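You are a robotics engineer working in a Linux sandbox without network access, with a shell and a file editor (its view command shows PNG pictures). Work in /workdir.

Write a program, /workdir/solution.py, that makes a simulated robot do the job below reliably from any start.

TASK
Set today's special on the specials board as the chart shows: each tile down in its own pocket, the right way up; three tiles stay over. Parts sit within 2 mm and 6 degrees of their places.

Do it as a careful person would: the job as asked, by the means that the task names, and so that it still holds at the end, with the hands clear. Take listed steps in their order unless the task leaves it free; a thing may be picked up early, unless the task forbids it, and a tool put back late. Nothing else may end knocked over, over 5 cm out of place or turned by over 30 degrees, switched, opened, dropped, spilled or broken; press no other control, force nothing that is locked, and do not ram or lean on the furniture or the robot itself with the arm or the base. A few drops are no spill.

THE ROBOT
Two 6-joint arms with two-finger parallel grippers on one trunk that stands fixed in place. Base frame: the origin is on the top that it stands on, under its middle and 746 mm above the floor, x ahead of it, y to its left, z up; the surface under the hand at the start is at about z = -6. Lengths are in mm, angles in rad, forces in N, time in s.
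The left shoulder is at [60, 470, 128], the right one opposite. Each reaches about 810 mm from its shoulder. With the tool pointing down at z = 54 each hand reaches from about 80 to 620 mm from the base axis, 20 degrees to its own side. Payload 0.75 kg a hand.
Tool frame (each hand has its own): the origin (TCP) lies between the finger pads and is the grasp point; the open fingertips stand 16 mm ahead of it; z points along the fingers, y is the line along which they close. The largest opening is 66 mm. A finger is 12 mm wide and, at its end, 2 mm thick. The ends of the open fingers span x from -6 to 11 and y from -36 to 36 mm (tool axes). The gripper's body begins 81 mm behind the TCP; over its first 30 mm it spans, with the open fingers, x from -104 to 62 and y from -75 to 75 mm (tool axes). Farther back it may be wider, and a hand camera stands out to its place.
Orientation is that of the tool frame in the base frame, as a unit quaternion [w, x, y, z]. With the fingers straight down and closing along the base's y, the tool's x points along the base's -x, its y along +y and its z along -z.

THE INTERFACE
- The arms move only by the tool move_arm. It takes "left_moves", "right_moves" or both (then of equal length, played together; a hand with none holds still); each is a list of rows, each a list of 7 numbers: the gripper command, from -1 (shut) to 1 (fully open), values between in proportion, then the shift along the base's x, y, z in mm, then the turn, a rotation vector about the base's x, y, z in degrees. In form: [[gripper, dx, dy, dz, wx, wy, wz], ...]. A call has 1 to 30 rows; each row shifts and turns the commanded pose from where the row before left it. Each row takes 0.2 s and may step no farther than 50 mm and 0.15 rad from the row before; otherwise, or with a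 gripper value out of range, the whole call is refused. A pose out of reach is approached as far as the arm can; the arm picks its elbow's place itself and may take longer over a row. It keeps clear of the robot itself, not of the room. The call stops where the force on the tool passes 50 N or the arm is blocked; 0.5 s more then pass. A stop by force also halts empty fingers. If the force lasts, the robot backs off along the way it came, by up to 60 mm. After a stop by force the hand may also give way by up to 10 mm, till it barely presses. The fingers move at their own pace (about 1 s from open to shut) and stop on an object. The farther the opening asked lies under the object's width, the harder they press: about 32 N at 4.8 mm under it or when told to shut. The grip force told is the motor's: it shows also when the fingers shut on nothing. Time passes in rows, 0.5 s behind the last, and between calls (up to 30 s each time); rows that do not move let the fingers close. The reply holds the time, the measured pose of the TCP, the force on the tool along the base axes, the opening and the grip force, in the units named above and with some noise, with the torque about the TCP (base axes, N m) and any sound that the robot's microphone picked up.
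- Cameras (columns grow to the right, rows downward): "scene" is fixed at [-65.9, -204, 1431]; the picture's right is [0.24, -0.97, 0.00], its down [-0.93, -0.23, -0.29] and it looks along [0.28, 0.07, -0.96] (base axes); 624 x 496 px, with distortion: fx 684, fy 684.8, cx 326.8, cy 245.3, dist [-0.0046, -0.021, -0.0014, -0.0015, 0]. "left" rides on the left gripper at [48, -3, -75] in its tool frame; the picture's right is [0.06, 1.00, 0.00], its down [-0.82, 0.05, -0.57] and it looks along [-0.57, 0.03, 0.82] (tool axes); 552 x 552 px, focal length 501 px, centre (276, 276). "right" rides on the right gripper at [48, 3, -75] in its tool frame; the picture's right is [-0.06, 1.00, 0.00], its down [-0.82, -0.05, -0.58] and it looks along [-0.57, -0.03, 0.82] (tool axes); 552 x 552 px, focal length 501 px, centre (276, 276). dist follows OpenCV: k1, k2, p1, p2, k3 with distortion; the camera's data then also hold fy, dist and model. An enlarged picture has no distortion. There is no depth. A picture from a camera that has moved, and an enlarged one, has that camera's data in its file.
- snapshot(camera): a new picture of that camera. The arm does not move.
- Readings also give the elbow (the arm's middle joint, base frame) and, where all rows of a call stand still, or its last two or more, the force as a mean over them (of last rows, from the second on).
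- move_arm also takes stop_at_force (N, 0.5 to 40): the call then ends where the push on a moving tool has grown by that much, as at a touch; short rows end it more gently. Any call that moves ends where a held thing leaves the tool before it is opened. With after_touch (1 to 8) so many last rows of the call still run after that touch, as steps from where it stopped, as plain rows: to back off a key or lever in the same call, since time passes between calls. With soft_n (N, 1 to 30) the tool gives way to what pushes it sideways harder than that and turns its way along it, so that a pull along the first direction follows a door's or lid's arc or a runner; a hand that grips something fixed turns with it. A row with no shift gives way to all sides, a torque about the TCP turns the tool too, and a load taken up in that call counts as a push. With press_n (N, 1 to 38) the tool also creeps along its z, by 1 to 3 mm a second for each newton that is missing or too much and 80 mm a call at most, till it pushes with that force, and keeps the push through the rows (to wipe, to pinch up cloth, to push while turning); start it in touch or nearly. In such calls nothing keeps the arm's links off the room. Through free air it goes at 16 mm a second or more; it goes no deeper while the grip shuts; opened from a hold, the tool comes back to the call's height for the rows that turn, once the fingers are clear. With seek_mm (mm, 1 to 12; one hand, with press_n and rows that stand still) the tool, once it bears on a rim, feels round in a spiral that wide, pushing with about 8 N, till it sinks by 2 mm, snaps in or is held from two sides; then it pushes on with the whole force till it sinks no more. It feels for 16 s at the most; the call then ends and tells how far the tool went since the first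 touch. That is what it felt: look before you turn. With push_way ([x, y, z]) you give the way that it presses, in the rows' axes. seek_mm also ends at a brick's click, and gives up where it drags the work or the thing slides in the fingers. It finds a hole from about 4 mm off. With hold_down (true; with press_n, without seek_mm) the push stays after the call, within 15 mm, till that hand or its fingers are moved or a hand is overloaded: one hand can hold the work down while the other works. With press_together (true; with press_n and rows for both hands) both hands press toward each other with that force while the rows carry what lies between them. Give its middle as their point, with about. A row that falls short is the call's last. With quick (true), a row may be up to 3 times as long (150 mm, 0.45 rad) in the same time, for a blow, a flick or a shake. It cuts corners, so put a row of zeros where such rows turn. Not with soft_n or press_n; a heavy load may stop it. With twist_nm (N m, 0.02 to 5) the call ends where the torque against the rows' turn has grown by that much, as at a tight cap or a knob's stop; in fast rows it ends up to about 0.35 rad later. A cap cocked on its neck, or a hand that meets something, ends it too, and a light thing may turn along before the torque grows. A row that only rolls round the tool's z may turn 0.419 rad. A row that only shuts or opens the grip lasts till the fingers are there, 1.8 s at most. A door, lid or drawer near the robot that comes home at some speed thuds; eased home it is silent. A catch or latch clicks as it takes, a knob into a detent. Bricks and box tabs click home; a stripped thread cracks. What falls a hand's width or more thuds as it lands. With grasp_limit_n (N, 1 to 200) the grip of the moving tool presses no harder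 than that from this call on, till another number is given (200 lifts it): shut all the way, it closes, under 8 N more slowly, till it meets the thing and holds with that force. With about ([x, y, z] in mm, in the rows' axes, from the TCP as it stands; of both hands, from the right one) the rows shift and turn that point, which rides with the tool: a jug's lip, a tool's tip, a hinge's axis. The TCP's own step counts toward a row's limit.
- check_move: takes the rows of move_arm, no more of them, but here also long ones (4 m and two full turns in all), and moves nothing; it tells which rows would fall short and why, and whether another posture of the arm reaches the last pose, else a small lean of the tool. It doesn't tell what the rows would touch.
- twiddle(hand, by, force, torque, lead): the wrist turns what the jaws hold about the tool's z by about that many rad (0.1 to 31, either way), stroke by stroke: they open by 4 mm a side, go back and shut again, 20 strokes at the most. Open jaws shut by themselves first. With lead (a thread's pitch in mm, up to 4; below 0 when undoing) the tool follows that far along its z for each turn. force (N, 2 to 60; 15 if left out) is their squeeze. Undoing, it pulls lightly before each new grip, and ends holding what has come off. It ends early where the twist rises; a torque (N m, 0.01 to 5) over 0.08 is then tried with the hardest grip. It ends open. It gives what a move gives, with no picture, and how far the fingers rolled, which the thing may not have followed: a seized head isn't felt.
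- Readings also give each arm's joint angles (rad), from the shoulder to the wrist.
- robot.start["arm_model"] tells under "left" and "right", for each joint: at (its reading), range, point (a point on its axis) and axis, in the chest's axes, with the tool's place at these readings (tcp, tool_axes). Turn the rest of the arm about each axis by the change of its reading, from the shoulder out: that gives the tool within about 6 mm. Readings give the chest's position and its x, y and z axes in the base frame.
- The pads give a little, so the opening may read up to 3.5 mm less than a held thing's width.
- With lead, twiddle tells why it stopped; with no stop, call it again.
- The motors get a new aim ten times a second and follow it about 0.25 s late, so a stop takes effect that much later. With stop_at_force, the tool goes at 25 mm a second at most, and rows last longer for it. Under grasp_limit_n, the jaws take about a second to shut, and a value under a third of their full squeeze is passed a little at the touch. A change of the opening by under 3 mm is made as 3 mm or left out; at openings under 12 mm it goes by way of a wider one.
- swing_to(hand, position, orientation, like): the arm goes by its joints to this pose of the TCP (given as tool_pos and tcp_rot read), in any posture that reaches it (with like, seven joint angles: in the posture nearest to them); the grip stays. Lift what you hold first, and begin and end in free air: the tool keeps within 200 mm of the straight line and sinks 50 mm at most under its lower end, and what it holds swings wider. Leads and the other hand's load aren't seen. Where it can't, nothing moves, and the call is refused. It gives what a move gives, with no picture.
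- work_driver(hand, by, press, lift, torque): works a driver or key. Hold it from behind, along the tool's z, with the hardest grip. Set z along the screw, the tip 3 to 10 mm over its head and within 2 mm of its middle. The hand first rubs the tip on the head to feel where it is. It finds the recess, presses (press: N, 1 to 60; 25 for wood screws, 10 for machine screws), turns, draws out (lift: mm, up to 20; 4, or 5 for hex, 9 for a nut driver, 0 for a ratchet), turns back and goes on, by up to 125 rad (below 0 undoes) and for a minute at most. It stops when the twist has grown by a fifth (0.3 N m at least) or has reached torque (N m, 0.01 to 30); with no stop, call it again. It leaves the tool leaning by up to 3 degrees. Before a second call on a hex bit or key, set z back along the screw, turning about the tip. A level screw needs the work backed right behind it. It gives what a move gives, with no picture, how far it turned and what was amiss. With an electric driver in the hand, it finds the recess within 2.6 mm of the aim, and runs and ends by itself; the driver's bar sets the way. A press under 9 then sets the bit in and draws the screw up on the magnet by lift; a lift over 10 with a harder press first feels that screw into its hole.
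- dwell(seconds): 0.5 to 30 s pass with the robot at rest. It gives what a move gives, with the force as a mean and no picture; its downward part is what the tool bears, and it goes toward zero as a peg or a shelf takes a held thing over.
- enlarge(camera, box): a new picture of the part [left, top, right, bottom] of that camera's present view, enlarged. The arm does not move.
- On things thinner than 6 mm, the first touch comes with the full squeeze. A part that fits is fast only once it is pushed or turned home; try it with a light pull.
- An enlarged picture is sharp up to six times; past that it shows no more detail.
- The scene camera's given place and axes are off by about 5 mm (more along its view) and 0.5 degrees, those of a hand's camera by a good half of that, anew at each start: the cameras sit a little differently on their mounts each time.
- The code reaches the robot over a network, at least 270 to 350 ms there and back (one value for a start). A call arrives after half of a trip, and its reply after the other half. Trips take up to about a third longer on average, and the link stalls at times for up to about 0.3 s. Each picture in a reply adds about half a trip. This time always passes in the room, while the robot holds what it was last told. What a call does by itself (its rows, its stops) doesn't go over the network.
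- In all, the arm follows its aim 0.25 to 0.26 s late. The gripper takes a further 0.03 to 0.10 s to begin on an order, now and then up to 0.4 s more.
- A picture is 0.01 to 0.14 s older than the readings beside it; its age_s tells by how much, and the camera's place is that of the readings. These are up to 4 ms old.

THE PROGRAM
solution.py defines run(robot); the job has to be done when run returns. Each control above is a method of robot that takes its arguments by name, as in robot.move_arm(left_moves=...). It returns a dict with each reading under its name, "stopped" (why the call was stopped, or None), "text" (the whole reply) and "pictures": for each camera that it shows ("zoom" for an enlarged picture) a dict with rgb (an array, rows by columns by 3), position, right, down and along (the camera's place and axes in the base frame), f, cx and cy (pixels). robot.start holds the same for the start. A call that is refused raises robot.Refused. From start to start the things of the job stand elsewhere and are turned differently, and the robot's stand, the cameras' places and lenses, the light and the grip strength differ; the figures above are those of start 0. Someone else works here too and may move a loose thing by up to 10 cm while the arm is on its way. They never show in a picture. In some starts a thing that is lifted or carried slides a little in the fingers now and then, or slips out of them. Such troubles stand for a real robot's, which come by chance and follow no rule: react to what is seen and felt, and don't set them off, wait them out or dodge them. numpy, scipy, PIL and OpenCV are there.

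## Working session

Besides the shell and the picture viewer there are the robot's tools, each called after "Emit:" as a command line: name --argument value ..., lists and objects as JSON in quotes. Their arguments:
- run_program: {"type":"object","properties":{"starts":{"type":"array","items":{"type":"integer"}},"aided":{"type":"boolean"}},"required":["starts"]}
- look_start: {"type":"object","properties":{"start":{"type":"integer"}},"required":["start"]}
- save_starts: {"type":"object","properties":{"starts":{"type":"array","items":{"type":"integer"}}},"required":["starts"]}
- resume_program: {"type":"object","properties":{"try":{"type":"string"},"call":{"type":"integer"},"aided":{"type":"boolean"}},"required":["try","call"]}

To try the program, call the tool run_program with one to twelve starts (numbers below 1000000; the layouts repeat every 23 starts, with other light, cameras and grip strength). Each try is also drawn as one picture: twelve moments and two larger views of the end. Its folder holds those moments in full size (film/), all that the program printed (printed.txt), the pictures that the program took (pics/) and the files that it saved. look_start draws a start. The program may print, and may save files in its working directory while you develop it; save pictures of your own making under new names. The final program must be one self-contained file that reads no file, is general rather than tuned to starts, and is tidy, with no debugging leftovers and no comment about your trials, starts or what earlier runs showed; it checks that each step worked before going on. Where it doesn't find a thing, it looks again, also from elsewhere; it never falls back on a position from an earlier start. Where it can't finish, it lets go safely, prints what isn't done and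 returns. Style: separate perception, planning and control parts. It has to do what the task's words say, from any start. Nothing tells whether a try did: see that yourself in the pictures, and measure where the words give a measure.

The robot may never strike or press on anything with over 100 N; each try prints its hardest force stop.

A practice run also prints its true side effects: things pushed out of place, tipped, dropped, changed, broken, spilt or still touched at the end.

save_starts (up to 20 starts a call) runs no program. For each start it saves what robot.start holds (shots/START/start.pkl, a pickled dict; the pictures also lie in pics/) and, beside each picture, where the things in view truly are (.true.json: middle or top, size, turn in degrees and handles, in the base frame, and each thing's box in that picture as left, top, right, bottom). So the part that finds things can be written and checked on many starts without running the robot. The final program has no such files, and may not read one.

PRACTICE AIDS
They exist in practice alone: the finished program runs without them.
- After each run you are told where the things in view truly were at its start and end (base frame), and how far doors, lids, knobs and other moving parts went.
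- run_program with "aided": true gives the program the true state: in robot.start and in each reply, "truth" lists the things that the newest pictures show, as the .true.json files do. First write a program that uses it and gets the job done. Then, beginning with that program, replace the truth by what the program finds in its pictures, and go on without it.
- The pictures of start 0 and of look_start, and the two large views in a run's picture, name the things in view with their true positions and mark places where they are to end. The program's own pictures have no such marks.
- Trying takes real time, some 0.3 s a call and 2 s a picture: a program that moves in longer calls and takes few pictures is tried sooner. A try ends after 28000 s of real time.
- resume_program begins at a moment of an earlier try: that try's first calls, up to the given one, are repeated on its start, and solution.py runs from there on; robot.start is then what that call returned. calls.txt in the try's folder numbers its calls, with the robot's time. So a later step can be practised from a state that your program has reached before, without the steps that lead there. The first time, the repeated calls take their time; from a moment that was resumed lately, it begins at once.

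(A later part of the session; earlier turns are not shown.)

View /workdir/view/a.png

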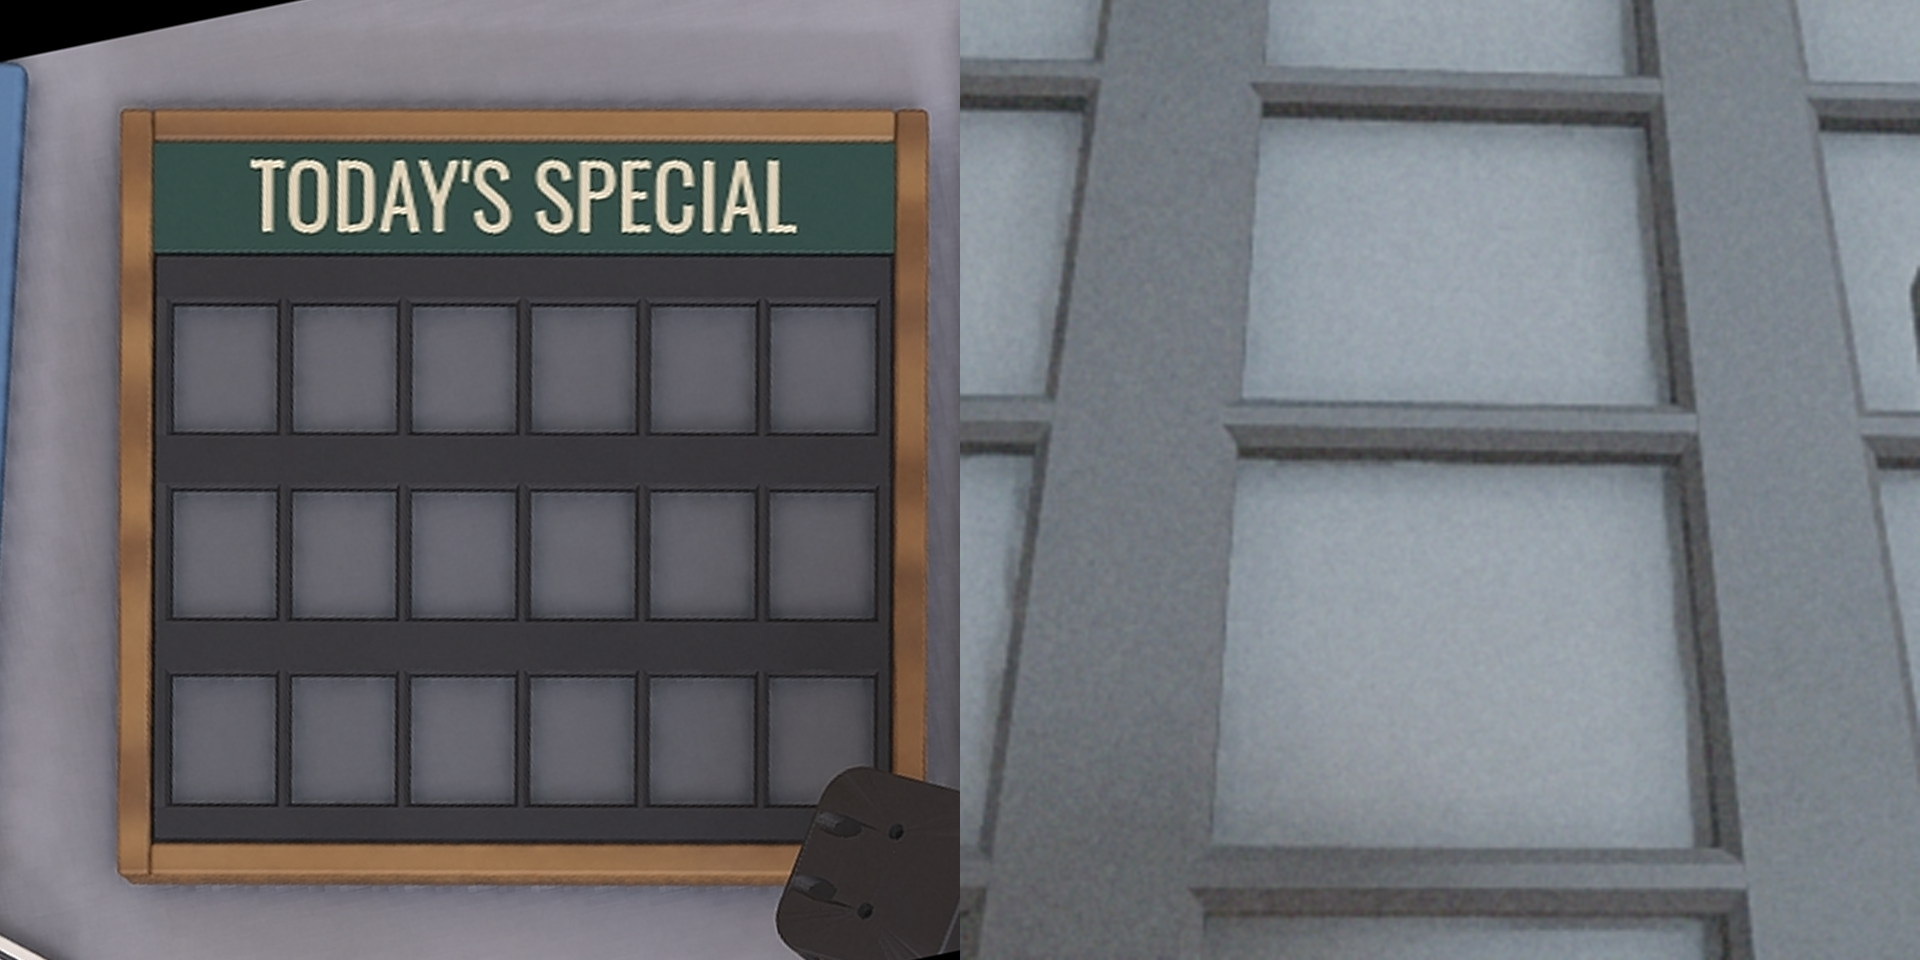

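```bash
cd /workdir; cat > dev/kin.py <<'E'
import numpy as np
from scipy.spatial.transform import Rotation as Rot
J=[0,1,3,4,5,6]
def rv(v): return Rot.from_rotvec(v).as_matrix()
def lg(R): return Rot.from_matrix(R).as_rotvec()
def T(R,p):
    M=np.eye(4);M[:3,:3]=R;M[:3,3]=p;return M
def quat(q): return Rot.from_quat([q[1],q[2],q[3],q[0]]).as_matrix()
class Kin:
    def __init__(s,start,h):
        m=start['arm_model'][h];s.h=h
        c=np.array(start['chest position'])
        s.at=np.array(m['at'])[J];s.pt=np.array(m['point'])[J]+c;a=np.array(m['axis'])[J];s.ax=a/np.linalg.norm(a,axis=1)[:,None]
        s.rng=np.array(m['range'])[J]
        s.T0=T(Rot.from_matrix(np.array(m['tool_axes']).T).as_matrix(),np.array(m['tcp'])+c)
    def chain(s,q):
        M=np.eye(4);P=[];A=[]
        for a,p,d in zip(s.ax,s.pt,q-s.at):
            P.append(M[:3,:3]@p+M[:3,3]);A.append(M[:3,:3]@a)
            R=rv(a*d);M=M@T(R,p-R@p)
        return M@s.T0,np.array(P),np.array(A)
    def fk(s,q): return s.chain(q)[0]
    def jac(s,q):
        M,P,A=s.chain(q);return M,np.vstack([np.cross(A,M[:3,3]-P).T,A.T])
    def ik(s,G,q):
        q=np.array(q,float)
        for i in range(50):
            M,Jm=s.jac(q);e=np.r_[G[:3,3]-M[:3,3],lg(G[:3,:3]@M[:3,:3].T)]
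            d=np.linalg.solve(Jm,e);q+=d*min(1,0.3/(abs(d).max()+1e-12))
            if abs(d).max()<1e-7:break
        return q
    def read(s,r):
        q=np.array(r[s.h+'_joint angles'])[J]
        M,Jm=s.jac(q)
        e=np.r_[np.array(r[s.h+'_tool_pos'])-M[:3,3],lg(quat(r[s.h+'_tcp_rot'])@M[:3,:3].T)]
        w=np.r_[[1/0.08]*3,[1/0.0007]*3]
        A=np.vstack([Jm*w[:,None],np.eye(6)/0.0006]);b=np.r_[e*w,np.zeros(6)]
        return q+np.linalg.lstsq(A,b,rcond=None)[0],e
E
cat > dev/fr.py <<'E'
import pickle,sys;sys.path.insert(0,'dev')
from kin import *
np.set_printoptions(suppress=True,linewidth=200,precision=1,formatter={'float':'{:6.1f}'.format})
st,LOG=pickle.load(open('runs/004_start0/log.pkl','rb'))
for h in ['left']:
    K=Kin(st,h);q0=None;E=[]
    for n,t,kw,r,c in LOG:
        if h+'_moves' not in kw: continue
        q,e=K.read(r);qc=K.ik(T(c[h][1],c[h][0]),q);E.append(e)
        if q0 is not None: print(t[-1:] or ' ','dcmd',(qc-qc0)*1e3,'dq',(q-q0)*1e3,'cmd-q',(qc-q)*1e3)
        q0,qc0=q,qc
    E=np.array(E);print((E.mean(0)*[1,1,1,1e3,1e3,1e3]).round(2).tolist(),(E.std(0)*[1,1,1,1e3,1e3,1e3]).round(2).tolist())
E
python3 dev/fr.py | awk 'NR<=56 || NR>76'
```

```text
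  dcmd [-118.3 1150.7 -1219.2    0.7   68.1 1103.7] dq [ -85.9 1119.9 -1144.2  -25.1   36.1 1095.6] cmd-q [  -9.1   23.0  -40.7    8.1   12.6    9.3]
  dcmd [ -67.5   12.1  249.4   -0.1 -261.5  -67.7] dq [ -68.8    6.6  250.7    0.9 -270.9  -54.4] cmd-q [  -7.9   28.5  -42.0    7.2   22.0   -4.0]
  dcmd [-198.3 -262.4  291.6   -1.2  -28.9 -1769.2] dq [-211.7 -201.0  216.6   30.1   34.5 -1772.4] cmd-q [   5.5  -32.9   33.0  -24.1  -41.4   -0.8]
  dcmd [  56.5  201.9  -48.0    0.0 -153.8   56.6] dq [  51.0  165.5  -14.6   -0.1 -161.1   44.2] cmd-q [  11.1    3.5   -0.4  -23.9  -34.1   11.6]
0 dcmd [  -1.5    2.5   -4.5   -0.0    2.0   -1.5] dq [   0.0    1.4   -0.7    1.1   -5.3   -0.1] cmd-q [   9.5    4.6   -4.3  -25.0  -26.8   10.1]
0 dcmd [  -1.5    2.5   -4.6   -0.0    2.0   -1.5] dq [  -0.1    1.9   -2.1   -0.0    0.0   -0.0] cmd-q [   8.1    5.3   -6.8  -24.9  -24.8    8.7]
0 dcmd [  -1.5    2.6   -4.6   -0.0    2.1   -1.5] dq [  -0.3    3.0   -7.7   -0.1    4.8   -0.1] cmd-q [   6.9    4.8   -3.7  -24.8  -27.5    7.2]
0 dcmd [  -1.5    2.6   -4.6   -0.0    2.1   -1.5] dq [   0.1    5.9   -7.7    0.2    3.0    0.1] cmd-q [   5.2    1.4   -0.6  -25.0  -28.5    5.6]
0 dcmd [  -1.5    2.6   -4.7   -0.0    2.1   -1.5] dq [  -0.5    1.7   -3.7   -0.3    2.4   -2.5] cmd-q [   4.2    2.3   -1.6  -24.8  -28.8    6.6]
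0 dcmd [  -1.5    2.6   -4.7   -0.0    2.1   -1.5] dq [  -0.9    1.5   -3.8    0.1    2.1   -0.4] cmd-q [   3.5    3.4   -2.5  -24.9  -28.7    5.4]
0 dcmd [   1.5   -2.6    4.7    0.0   -2.1    1.5] dq [  -0.0    0.2   -1.4   -0.0    0.7   -0.0] cmd-q [   5.1    0.6    3.6  -24.9  -31.5    7.0]
0 dcmd [   1.5   -2.6    4.7    0.0   -2.1    1.5] dq [   0.1   -0.0   -0.0   -0.1   -0.6    0.1] cmd-q [   6.5   -1.9    8.3  -24.8  -33.0    8.4]
0 dcmd [   1.5   -2.6    4.6    0.0   -2.1    1.5] dq [  -0.0   -0.0    0.4   -0.0   -1.2   -0.0] cmd-q [   8.1   -4.5   12.5  -24.8  -33.9   10.0]
0 dcmd [   1.5   -2.6    4.6    0.0   -2.1    1.5] dq [  -0.3    0.2   -0.4   -0.1   -3.6    1.1] cmd-q [   9.9   -7.2   17.5  -24.7  -32.4   10.5]
0 dcmd [   1.5   -2.5    4.6    0.0   -2.0    1.5] dq [   0.0   -0.1    1.8    0.0   -2.0   -0.0] cmd-q [  11.5   -9.7   20.3  -24.7  -32.4   12.0]
0 dcmd [   1.5   -2.5    4.5    0.0   -2.0    1.5] dq [   0.3   -0.1   10.4    0.6   -3.8    0.0] cmd-q [  12.7  -12.1   14.4  -25.2  -30.6   13.5]
0 dcmd [   1.5   -2.5    4.5    0.0   -2.0    1.5] dq [  -0.1   -0.2    1.4   -0.0   -1.4   -0.0] cmd-q [  14.3  -14.4   17.5  -25.2  -31.2   15.1]
0 dcmd [   1.6   -2.5    4.5    0.0   -2.0    1.6] dq [   0.5    0.1    7.3   -0.6   -3.6    1.3] cmd-q [  15.4  -17.0   14.7  -24.6  -29.6   15.3]
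0 dcmd [   1.6   -2.5    4.4    0.0   -2.0    1.6] dq [   0.6    0.1    3.6   -0.2   -1.5    0.8] cmd-q [  16.3  -19.5   15.6  -24.4  -30.1   16.1]
0 dcmd [   1.6   -2.4    4.4    0.0   -2.0    1.6] dq [  -0.3   -0.0    3.1    0.0   -0.2   -0.1] cmd-q [  18.2  -21.9   16.8  -24.5  -31.8   17.8]
0 dcmd [   1.6   -2.4    4.4    0.0   -1.9    1.6] dq [   3.6   -0.1    5.1    0.3   -4.3    2.6] cmd-q [  16.1  -24.2   16.1  -24.8  -29.5   16.7]
0 dcmd [   1.6   -2.4    4.3    0.0   -1.9    1.6] dq [   1.2   -4.2    7.8   -0.0   -2.8    1.6] cmd-q [  16.4  -22.4   12.7  -24.8  -28.5   16.6]
0 dcmd [  -1.6    2.4   -4.3   -0.0    1.9   -1.6] dq [   0.0    0.0    0.0    0.0    0.0    0.0] cmd-q [  14.8  -20.0    8.3  -24.8  -26.6   15.1]
0 dcmd [  -1.6    2.4   -4.4   -0.0    1.9   -1.6] dq [  -0.0   -0.1   -0.2    0.1    2.7   -0.0] cmd-q [  13.3  -17.5    4.1  -24.9  -27.4   13.5]
0 dcmd [  -1.6    2.4   -4.4   -0.0    2.0   -1.6] dq [   0.2    0.0    0.1   -0.6    0.7    0.2] cmd-q [  11.5  -15.0   -0.4  -24.3  -26.1   11.8]
0 dcmd [  -1.6    2.5   -4.4   -0.0    2.0   -1.6] dq [   0.3    0.3   -4.3    0.1    4.3    0.2] cmd-q [   9.6  -12.9   -0.5  -24.4  -28.5   10.1]
0 dcmd [  -1.6    2.5   -4.5   -0.0    2.0   -1.6] dq [  -0.1   -0.5   -2.5    0.7    0.0   -0.1] cmd-q [   8.2   -9.9   -2.5  -25.1  -26.6    8.6]
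0 dcmd [  -1.5    2.5   -4.5   -0.0    2.0   -1.5] dq [  -0.1   -0.0   -0.7   -0.0   -0.1    0.6] cmd-q [   6.7   -7.4   -6.3  -25.1  -24.4    6.5]
1 dcmd [  -1.0   -3.7    6.7   -0.0   -3.0   -1.0] dq [   0.0    0.0    0.0    0.0    0.0    0.0] cmd-q [   5.6  -11.1    0.3  -25.1  -27.4    5.4]
1 dcmd [  -1.0   -3.7    6.6   -0.0   -2.9   -1.0] dq [   0.2    0.1   -0.2   -0.1   -0.1   -0.5] cmd-q [   4.4  -14.8    7.1  -25.0  -30.2    4.9]
1 dcmd [  -1.1   -3.6    6.6   -0.0   -2.9   -1.1] dq [  -1.1    0.3    1.6   -0.3   -5.7   -1.6] cmd-q [   4.5  -18.8   12.0  -24.7  -27.4    5.5]
1 dcmd [  -1.1   -3.6    6.5   -0.0   -2.9   -1.1] dq [  -1.4   -0.1    0.6    0.2    0.3   -1.8] cmd-q [   4.8  -22.3   17.9  -24.9  -30.6    6.2]
1 dcmd [  -1.1   -3.6    6.4   -0.0   -2.9   -1.1] dq [  -0.3   -1.7    9.0    0.1   -3.9   -1.9] cmd-q [   4.0  -24.1   15.3  -25.0  -29.6    7.1]
1 dcmd [  -1.1   -3.6    6.4   -0.0   -2.8   -1.1] dq [  -0.8   -4.8    7.5   -0.1   -2.6    0.8] cmd-q [   3.7  -22.9   14.2  -25.0  -29.9    5.2]
1 dcmd [   1.1    3.6   -6.4    0.0    2.8    1.1] dq [  -0.2    0.1   -0.2    0.1    1.8   -0.1] cmd-q [   5.0  -19.4    8.0  -25.0  -28.9    6.3]
1 dcmd [   1.1    3.6   -6.4    0.0    2.9    1.1] dq [  -0.4   -0.4    0.4   -0.3    2.4   -1.3] cmd-q [   6.4  -15.5    1.1  -24.7  -28.5    8.7]
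1 dcmd [   1.1    3.6   -6.5    0.0    2.9    1.1] dq [   0.6    0.3   -1.8    0.2    1.2    0.3] cmd-q [   6.9  -12.1   -3.5  -24.9  -26.8    9.5]
1 dcmd [   1.1    3.6   -6.6    0.0    2.9    1.1] dq [  -0.1    0.4   -4.9   -0.2    2.1    0.0] cmd-q [   8.0   -8.9   -5.2  -24.7  -25.9   10.5]
1 dcmd [   1.0    3.7   -6.6    0.0    2.9    1.0] dq [   0.1   -0.7   -5.9   -0.3    3.2    0.1] cmd-q [   9.0   -4.5   -5.9  -24.5  -26.3   11.5]
1 dcmd [   1.0    3.7   -6.7    0.0    3.0    1.0] dq [   0.4    0.4   -9.6   -0.2    4.4    0.2] cmd-q [   9.6   -1.2   -3.0  -24.3  -27.7   12.3]
1 dcmd [   1.0    3.7   -6.7    0.0    3.0    1.0] dq [  -0.4    0.3   -5.4    0.4    1.3   -0.1] cmd-q [  11.0    2.2   -4.3  -24.7  -26.0   13.5]
1 dcmd [   1.0    3.8   -6.8    0.0    3.0    1.0] dq [  -0.2    1.1   -7.9    0.6    4.6   -0.0] cmd-q [  12.2    4.9   -3.2  -25.4  -27.6   14.6]
1 dcmd [   1.0    3.8   -6.8    0.0    3.1    1.0] dq [  -0.0    4.7   -6.7   -0.0    2.3    0.0] cmd-q [  13.3    4.0   -3.3  -25.4  -26.9   15.6]
1 dcmd [   1.0    3.8   -6.9    0.0    3.1    1.0] dq [   0.2    3.9   -4.6   -0.6    2.2    0.1] cmd-q [  14.2    4.0   -5.6  -24.7  -26.0   16.5]
1 dcmd [   1.0    3.8   -7.0    0.0    3.1    1.0] dq [  -0.5    4.4   -9.1    0.5    4.0    2.7] cmd-q [  15.7    3.4   -3.5  -25.2  -26.9   14.8]
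1 dcmd [   1.0    3.9   -7.0    0.0    3.2    1.0] dq [   0.1    0.4   -1.2    0.0    0.6    0.0] cmd-q [  16.6    6.9   -9.4  -25.3  -24.4   15.8]
1 dcmd [  -1.0   -3.9    7.0   -0.0   -3.2   -1.0] dq [   0.0    0.0    0.0    0.0    0.0    0.0] cmd-q [  15.6    3.0   -2.3  -25.3  -27.5   14.8]
1 dcmd [  -1.0   -3.8    7.0   -0.0   -3.1   -1.0] dq [   0.0    0.0    0.0    0.0    0.0    0.0] cmd-q [  14.6   -0.9    4.6  -25.3  -30.7   13.7]
1 dcmd [  -1.0   -3.8    6.9   -0.0   -3.1   -1.0] dq [   0.3   -0.6    1.1   -0.7   -1.9    0.2] cmd-q [  13.3   -4.1   10.4  -24.6  -31.9   12.5]
1 dcmd [  -1.0   -3.8    6.8   -0.0   -3.1   -1.0] dq [   0.1    0.4    3.3   -0.1   -5.1    0.0] cmd-q [  12.1   -8.3   14.0  -24.4  -29.8   11.5]
1 dcmd [  -1.0   -3.8    6.8   -0.0   -3.0   -1.0] dq [  -0.2   -1.0    3.9   -0.1   -2.0   -0.1] cmd-q [  11.3  -11.0   16.9  -24.4  -30.8   10.6]
1 dcmd [  -1.0   -3.7    6.7   -0.0   -3.0   -1.0] dq [  -0.2    0.8    5.6    0.4   -1.4   -0.1] cmd-q [  10.4  -15.6   18.0  -24.8  -32.4    9.7]
2 dcmd [  -0.0   -0.6   -2.3    0.0    2.9   -0.0] dq [  -0.1   -0.1    0.2   -0.0    0.1   -0.0] cmd-q [  10.5  -16.1   15.5  -24.7  -29.6    9.7]
2 dcmd [  -0.0   -0.6   -2.3    0.0    2.9   -0.0] dq [   0.0   -0.3    1.3    0.0   -0.6    0.0] cmd-q [  10.4  -16.3   11.9  -24.7  -26.1    9.7]
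2 dcmd [  -0.0   -0.6   -2.3    0.0    2.9   -0.0] dq [   0.1    0.2   -0.3   -0.3    6.5    0.1] cmd-q [  10.3  -17.1    9.9  -24.4  -29.7    9.6]
2 dcmd [  -0.0   -0.6   -2.4    0.0    2.9   -0.0] dq [  -0.1    0.1    0.1    0.3    2.6   -0.0] cmd-q [  10.4  -17.7    7.4  -24.7  -29.4    9.6]
  dcmd [   0.0   -0.0    0.0   -0.0    0.0    0.0] dq [  -0.0    0.1   -0.3   -0.0   -0.2   -0.0] cmd-q [   9.7  -15.1   -0.7  -25.0  -27.1    9.5]
  dcmd [   0.0    0.0   -0.0    0.0    0.0    0.0] dq [   0.1   -0.2    0.5    0.0   -1.1    0.0] cmd-q [   9.6  -14.9   -1.2  -25.1  -26.0    9.5]
  dcmd [  18.8 -397.8   88.2    0.3  309.7  367.7] dq [  12.6 -388.8   78.1   -0.4  302.9  364.0] cmd-q [  15.8  -23.8    8.9  -24.4  -19.2   13.2]
  dcmd [ 308.9 -704.4  637.9    0.2   66.5  308.9] dq [ 306.1 -717.7  609.6   -3.0   68.1  307.2] cmd-q [  18.6  -10.5   37.2  -21.1  -20.8   15.0]
[0.13, 0.04, -0.17, -0.7, 0.76, -0.04] [0.35, 0.19, 0.39, 1.35, 0.83, 0.9]
```

```bash
cd /workdir; { cat dev/kin.py; cat <<'E'
import pickle,time
LOG=[]
DOWN=np.diag([-1.,1,-1])
def Z(a,t=0,u=0): return rv([0,0,np.radians(a)])@rv([0,-np.radians(t),0])@rv([np.radians(u),0,0])@DOWN
def run(robot):
    st=robot.start
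    K={h:Kin(st,h) for h in('left','right')}
    qc={h:K[h].ik(T(DOWN,np.array(st[h+'_tool_pos'])+[0,0,4]),K[h].at) for h in K}
    last=[st]
    def call(name,tag='',**kw):
        r=getattr(robot,name)(**kw)
        if 'clock' in r: last[0]=r
        LOG.append((name,tag,kw,r,{h:qc[h].copy() for h in qc},{k:v for k,v in last[0].items() if k not in('pictures','truth')}))
        return r
    def goq(h,q,g=1,tag=''):
        k=K[h];n=1
        while True:
            Ts=[k.fk(qc[h]+(q-qc[h])*i/n) for i in range(n+1)]
            rows=[[g,*(b[:3,3]-a[:3,3]),*np.degrees(lg(b[:3,:3]@a[:3,:3].T))] for a,b in zip(Ts,Ts[1:])]
            if all(np.linalg.norm(r[1:4])<45 and np.linalg.norm(r[4:])<8.3 for r in rows):break
            n+=1
        qc[h]=q.copy()
        for i in range(0,n,30): r=call('move_arm',tag,**{h+'_moves':rows[i:i+30]})
        print(h,tag,r['clock'],((q-k.read(r)[0])*1e3).round(1),r['stopped'])
    def solve(h,p,R):
        k=K[h];s=1 if h=='left' else -1
        w=np.array(p)-200*R[:,2]-k.pt[1]
        if np.linalg.norm(w)>592: return None
        q=k.ik(T(R,p),[-s*np.arctan2(w[1],w[0]),0.4,1.2,0,1.5,qc[h][5]])
        q[5]=(q[5]+np.pi)%(2*np.pi)-np.pi
        if (q<k.rng[:,0]+0.08).any() or (q>k.rng[:,1]-0.08).any() or abs(q[3])>1.2: return None
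        return q
    def go(h,p,R,g=1,tag=''):
        q=solve(h,p,R)
        if q is None: print('unreachable',p);return False
        goq(h,q,g,tag);return True
    things=st['truth'] if isinstance(st['truth'],list) else st['truth']['things']
    B=np.array([t for t in things if t['name']=='specials board'][0]['centre'])
    park=lambda h,s:go(h,[40,s*290,250],Z(-s*150),tag='park')
    park('left',1);park('right',-1)
    sc=call('snapshot','scene',camera='scene')['pictures']['scene']
    def zoom(tag,P):
        d=np.array(P)-sc['position'];u=sc['cx']+sc['f']*(d@sc['right'])/(d@sc['along']);v=sc['cy']+sc['f']*(d@sc['down'])/(d@sc['along'])
        call('enlarge',tag,camera='scene',box=[int(max(0,u.min())),int(max(0,v.min())),int(min(624,u.max())),int(min(496,v.max()))])
    box=lambda x0,x1,y0,y1,z0=0,z1=20:[[x,y,z] for x in(x0,x1) for y in(y0,y1) for z in(z0,z1)]
    zoom('zboard',box(200,550,-200,200));zoom('zchart',box(540,750,-220,220,0,220));zoom('zleft',box(120,660,60,580));zoom('zright',box(120,660,-580,-60))
    rng=np.random.default_rng(int(abs(B[0]*7+B[1])))
    for h,s in (('left',1),('right',-1)):
        go(h,[200,s*40,260],Z(-s*4,18),tag='chart');call('snapshot','chart',camera=h)
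        call('enlarge','hchart',camera=h,box=[90,180,462,552])
        n=0
        while n<16:
            R=Z(rng.uniform(-180,180) if n>9 else -s*rng.uniform(-10,120),rng.uniform(-15,25),rng.uniform(-15,15))
            al=R@np.array([-0.57,0,0.82]);tgt=B+[rng.uniform(-50,20),rng.uniform(-40,40),0]
            p=tgt-al*rng.uniform(190,400)-R@np.array([48,0,-75])
            if p[2]<100 or p[0]>440 or solve(h,p,R) is None: continue
            go(h,p,R,tag='board');call('snapshot','board',camera=h);n+=1
        go(h,B+[-30,s*90,90],Z(-s*90,5),tag='board');q=qc[h].copy()
        for sg in ([1,1,1,1,1,1],[-1,-1,-1,-1,-1,-1],[1,-1,1,-1,1,-1],[-1,1,-1,1,-1,1]):
            goq(h,q+np.array(sg)*0.035,tag='pre');goq(h,q,tag='lash');call('snapshot','lash',camera=h)
        go(h,B+[-30,s*120,150],Z(-s*90,5))
        for t in [t for t in things if t['name'].endswith('tile') and t['centre'][1]*s>0][:5]:
            if go(h,np.array(t['centre'])+[0,0,110],Z(t['yaw'])) or go(h,np.array(t['centre'])+[0,0,110],Z(t['yaw']+180)): call('snapshot','tile',camera=h)
        go(h,[250,s*350,250],Z(-s*60))
        park(h,s)
    pickle.dump((st,LOG),open('log.pkl','wb'))
E
} > solution.py; sed -i "s/    pickle.dump((st,LOG),open('log.pkl','wb'))/    import cv2\n    for e in LOG:\n        for p in e[3]['pictures'].values(): p['rgb']=cv2.imencode('.png',p['rgb'])[1]\n    pickle.dump((st,LOG),open('log.pkl','wb'))/" solution.py; cp solution.py dev/exp2.py
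```

```text
(no output)
```

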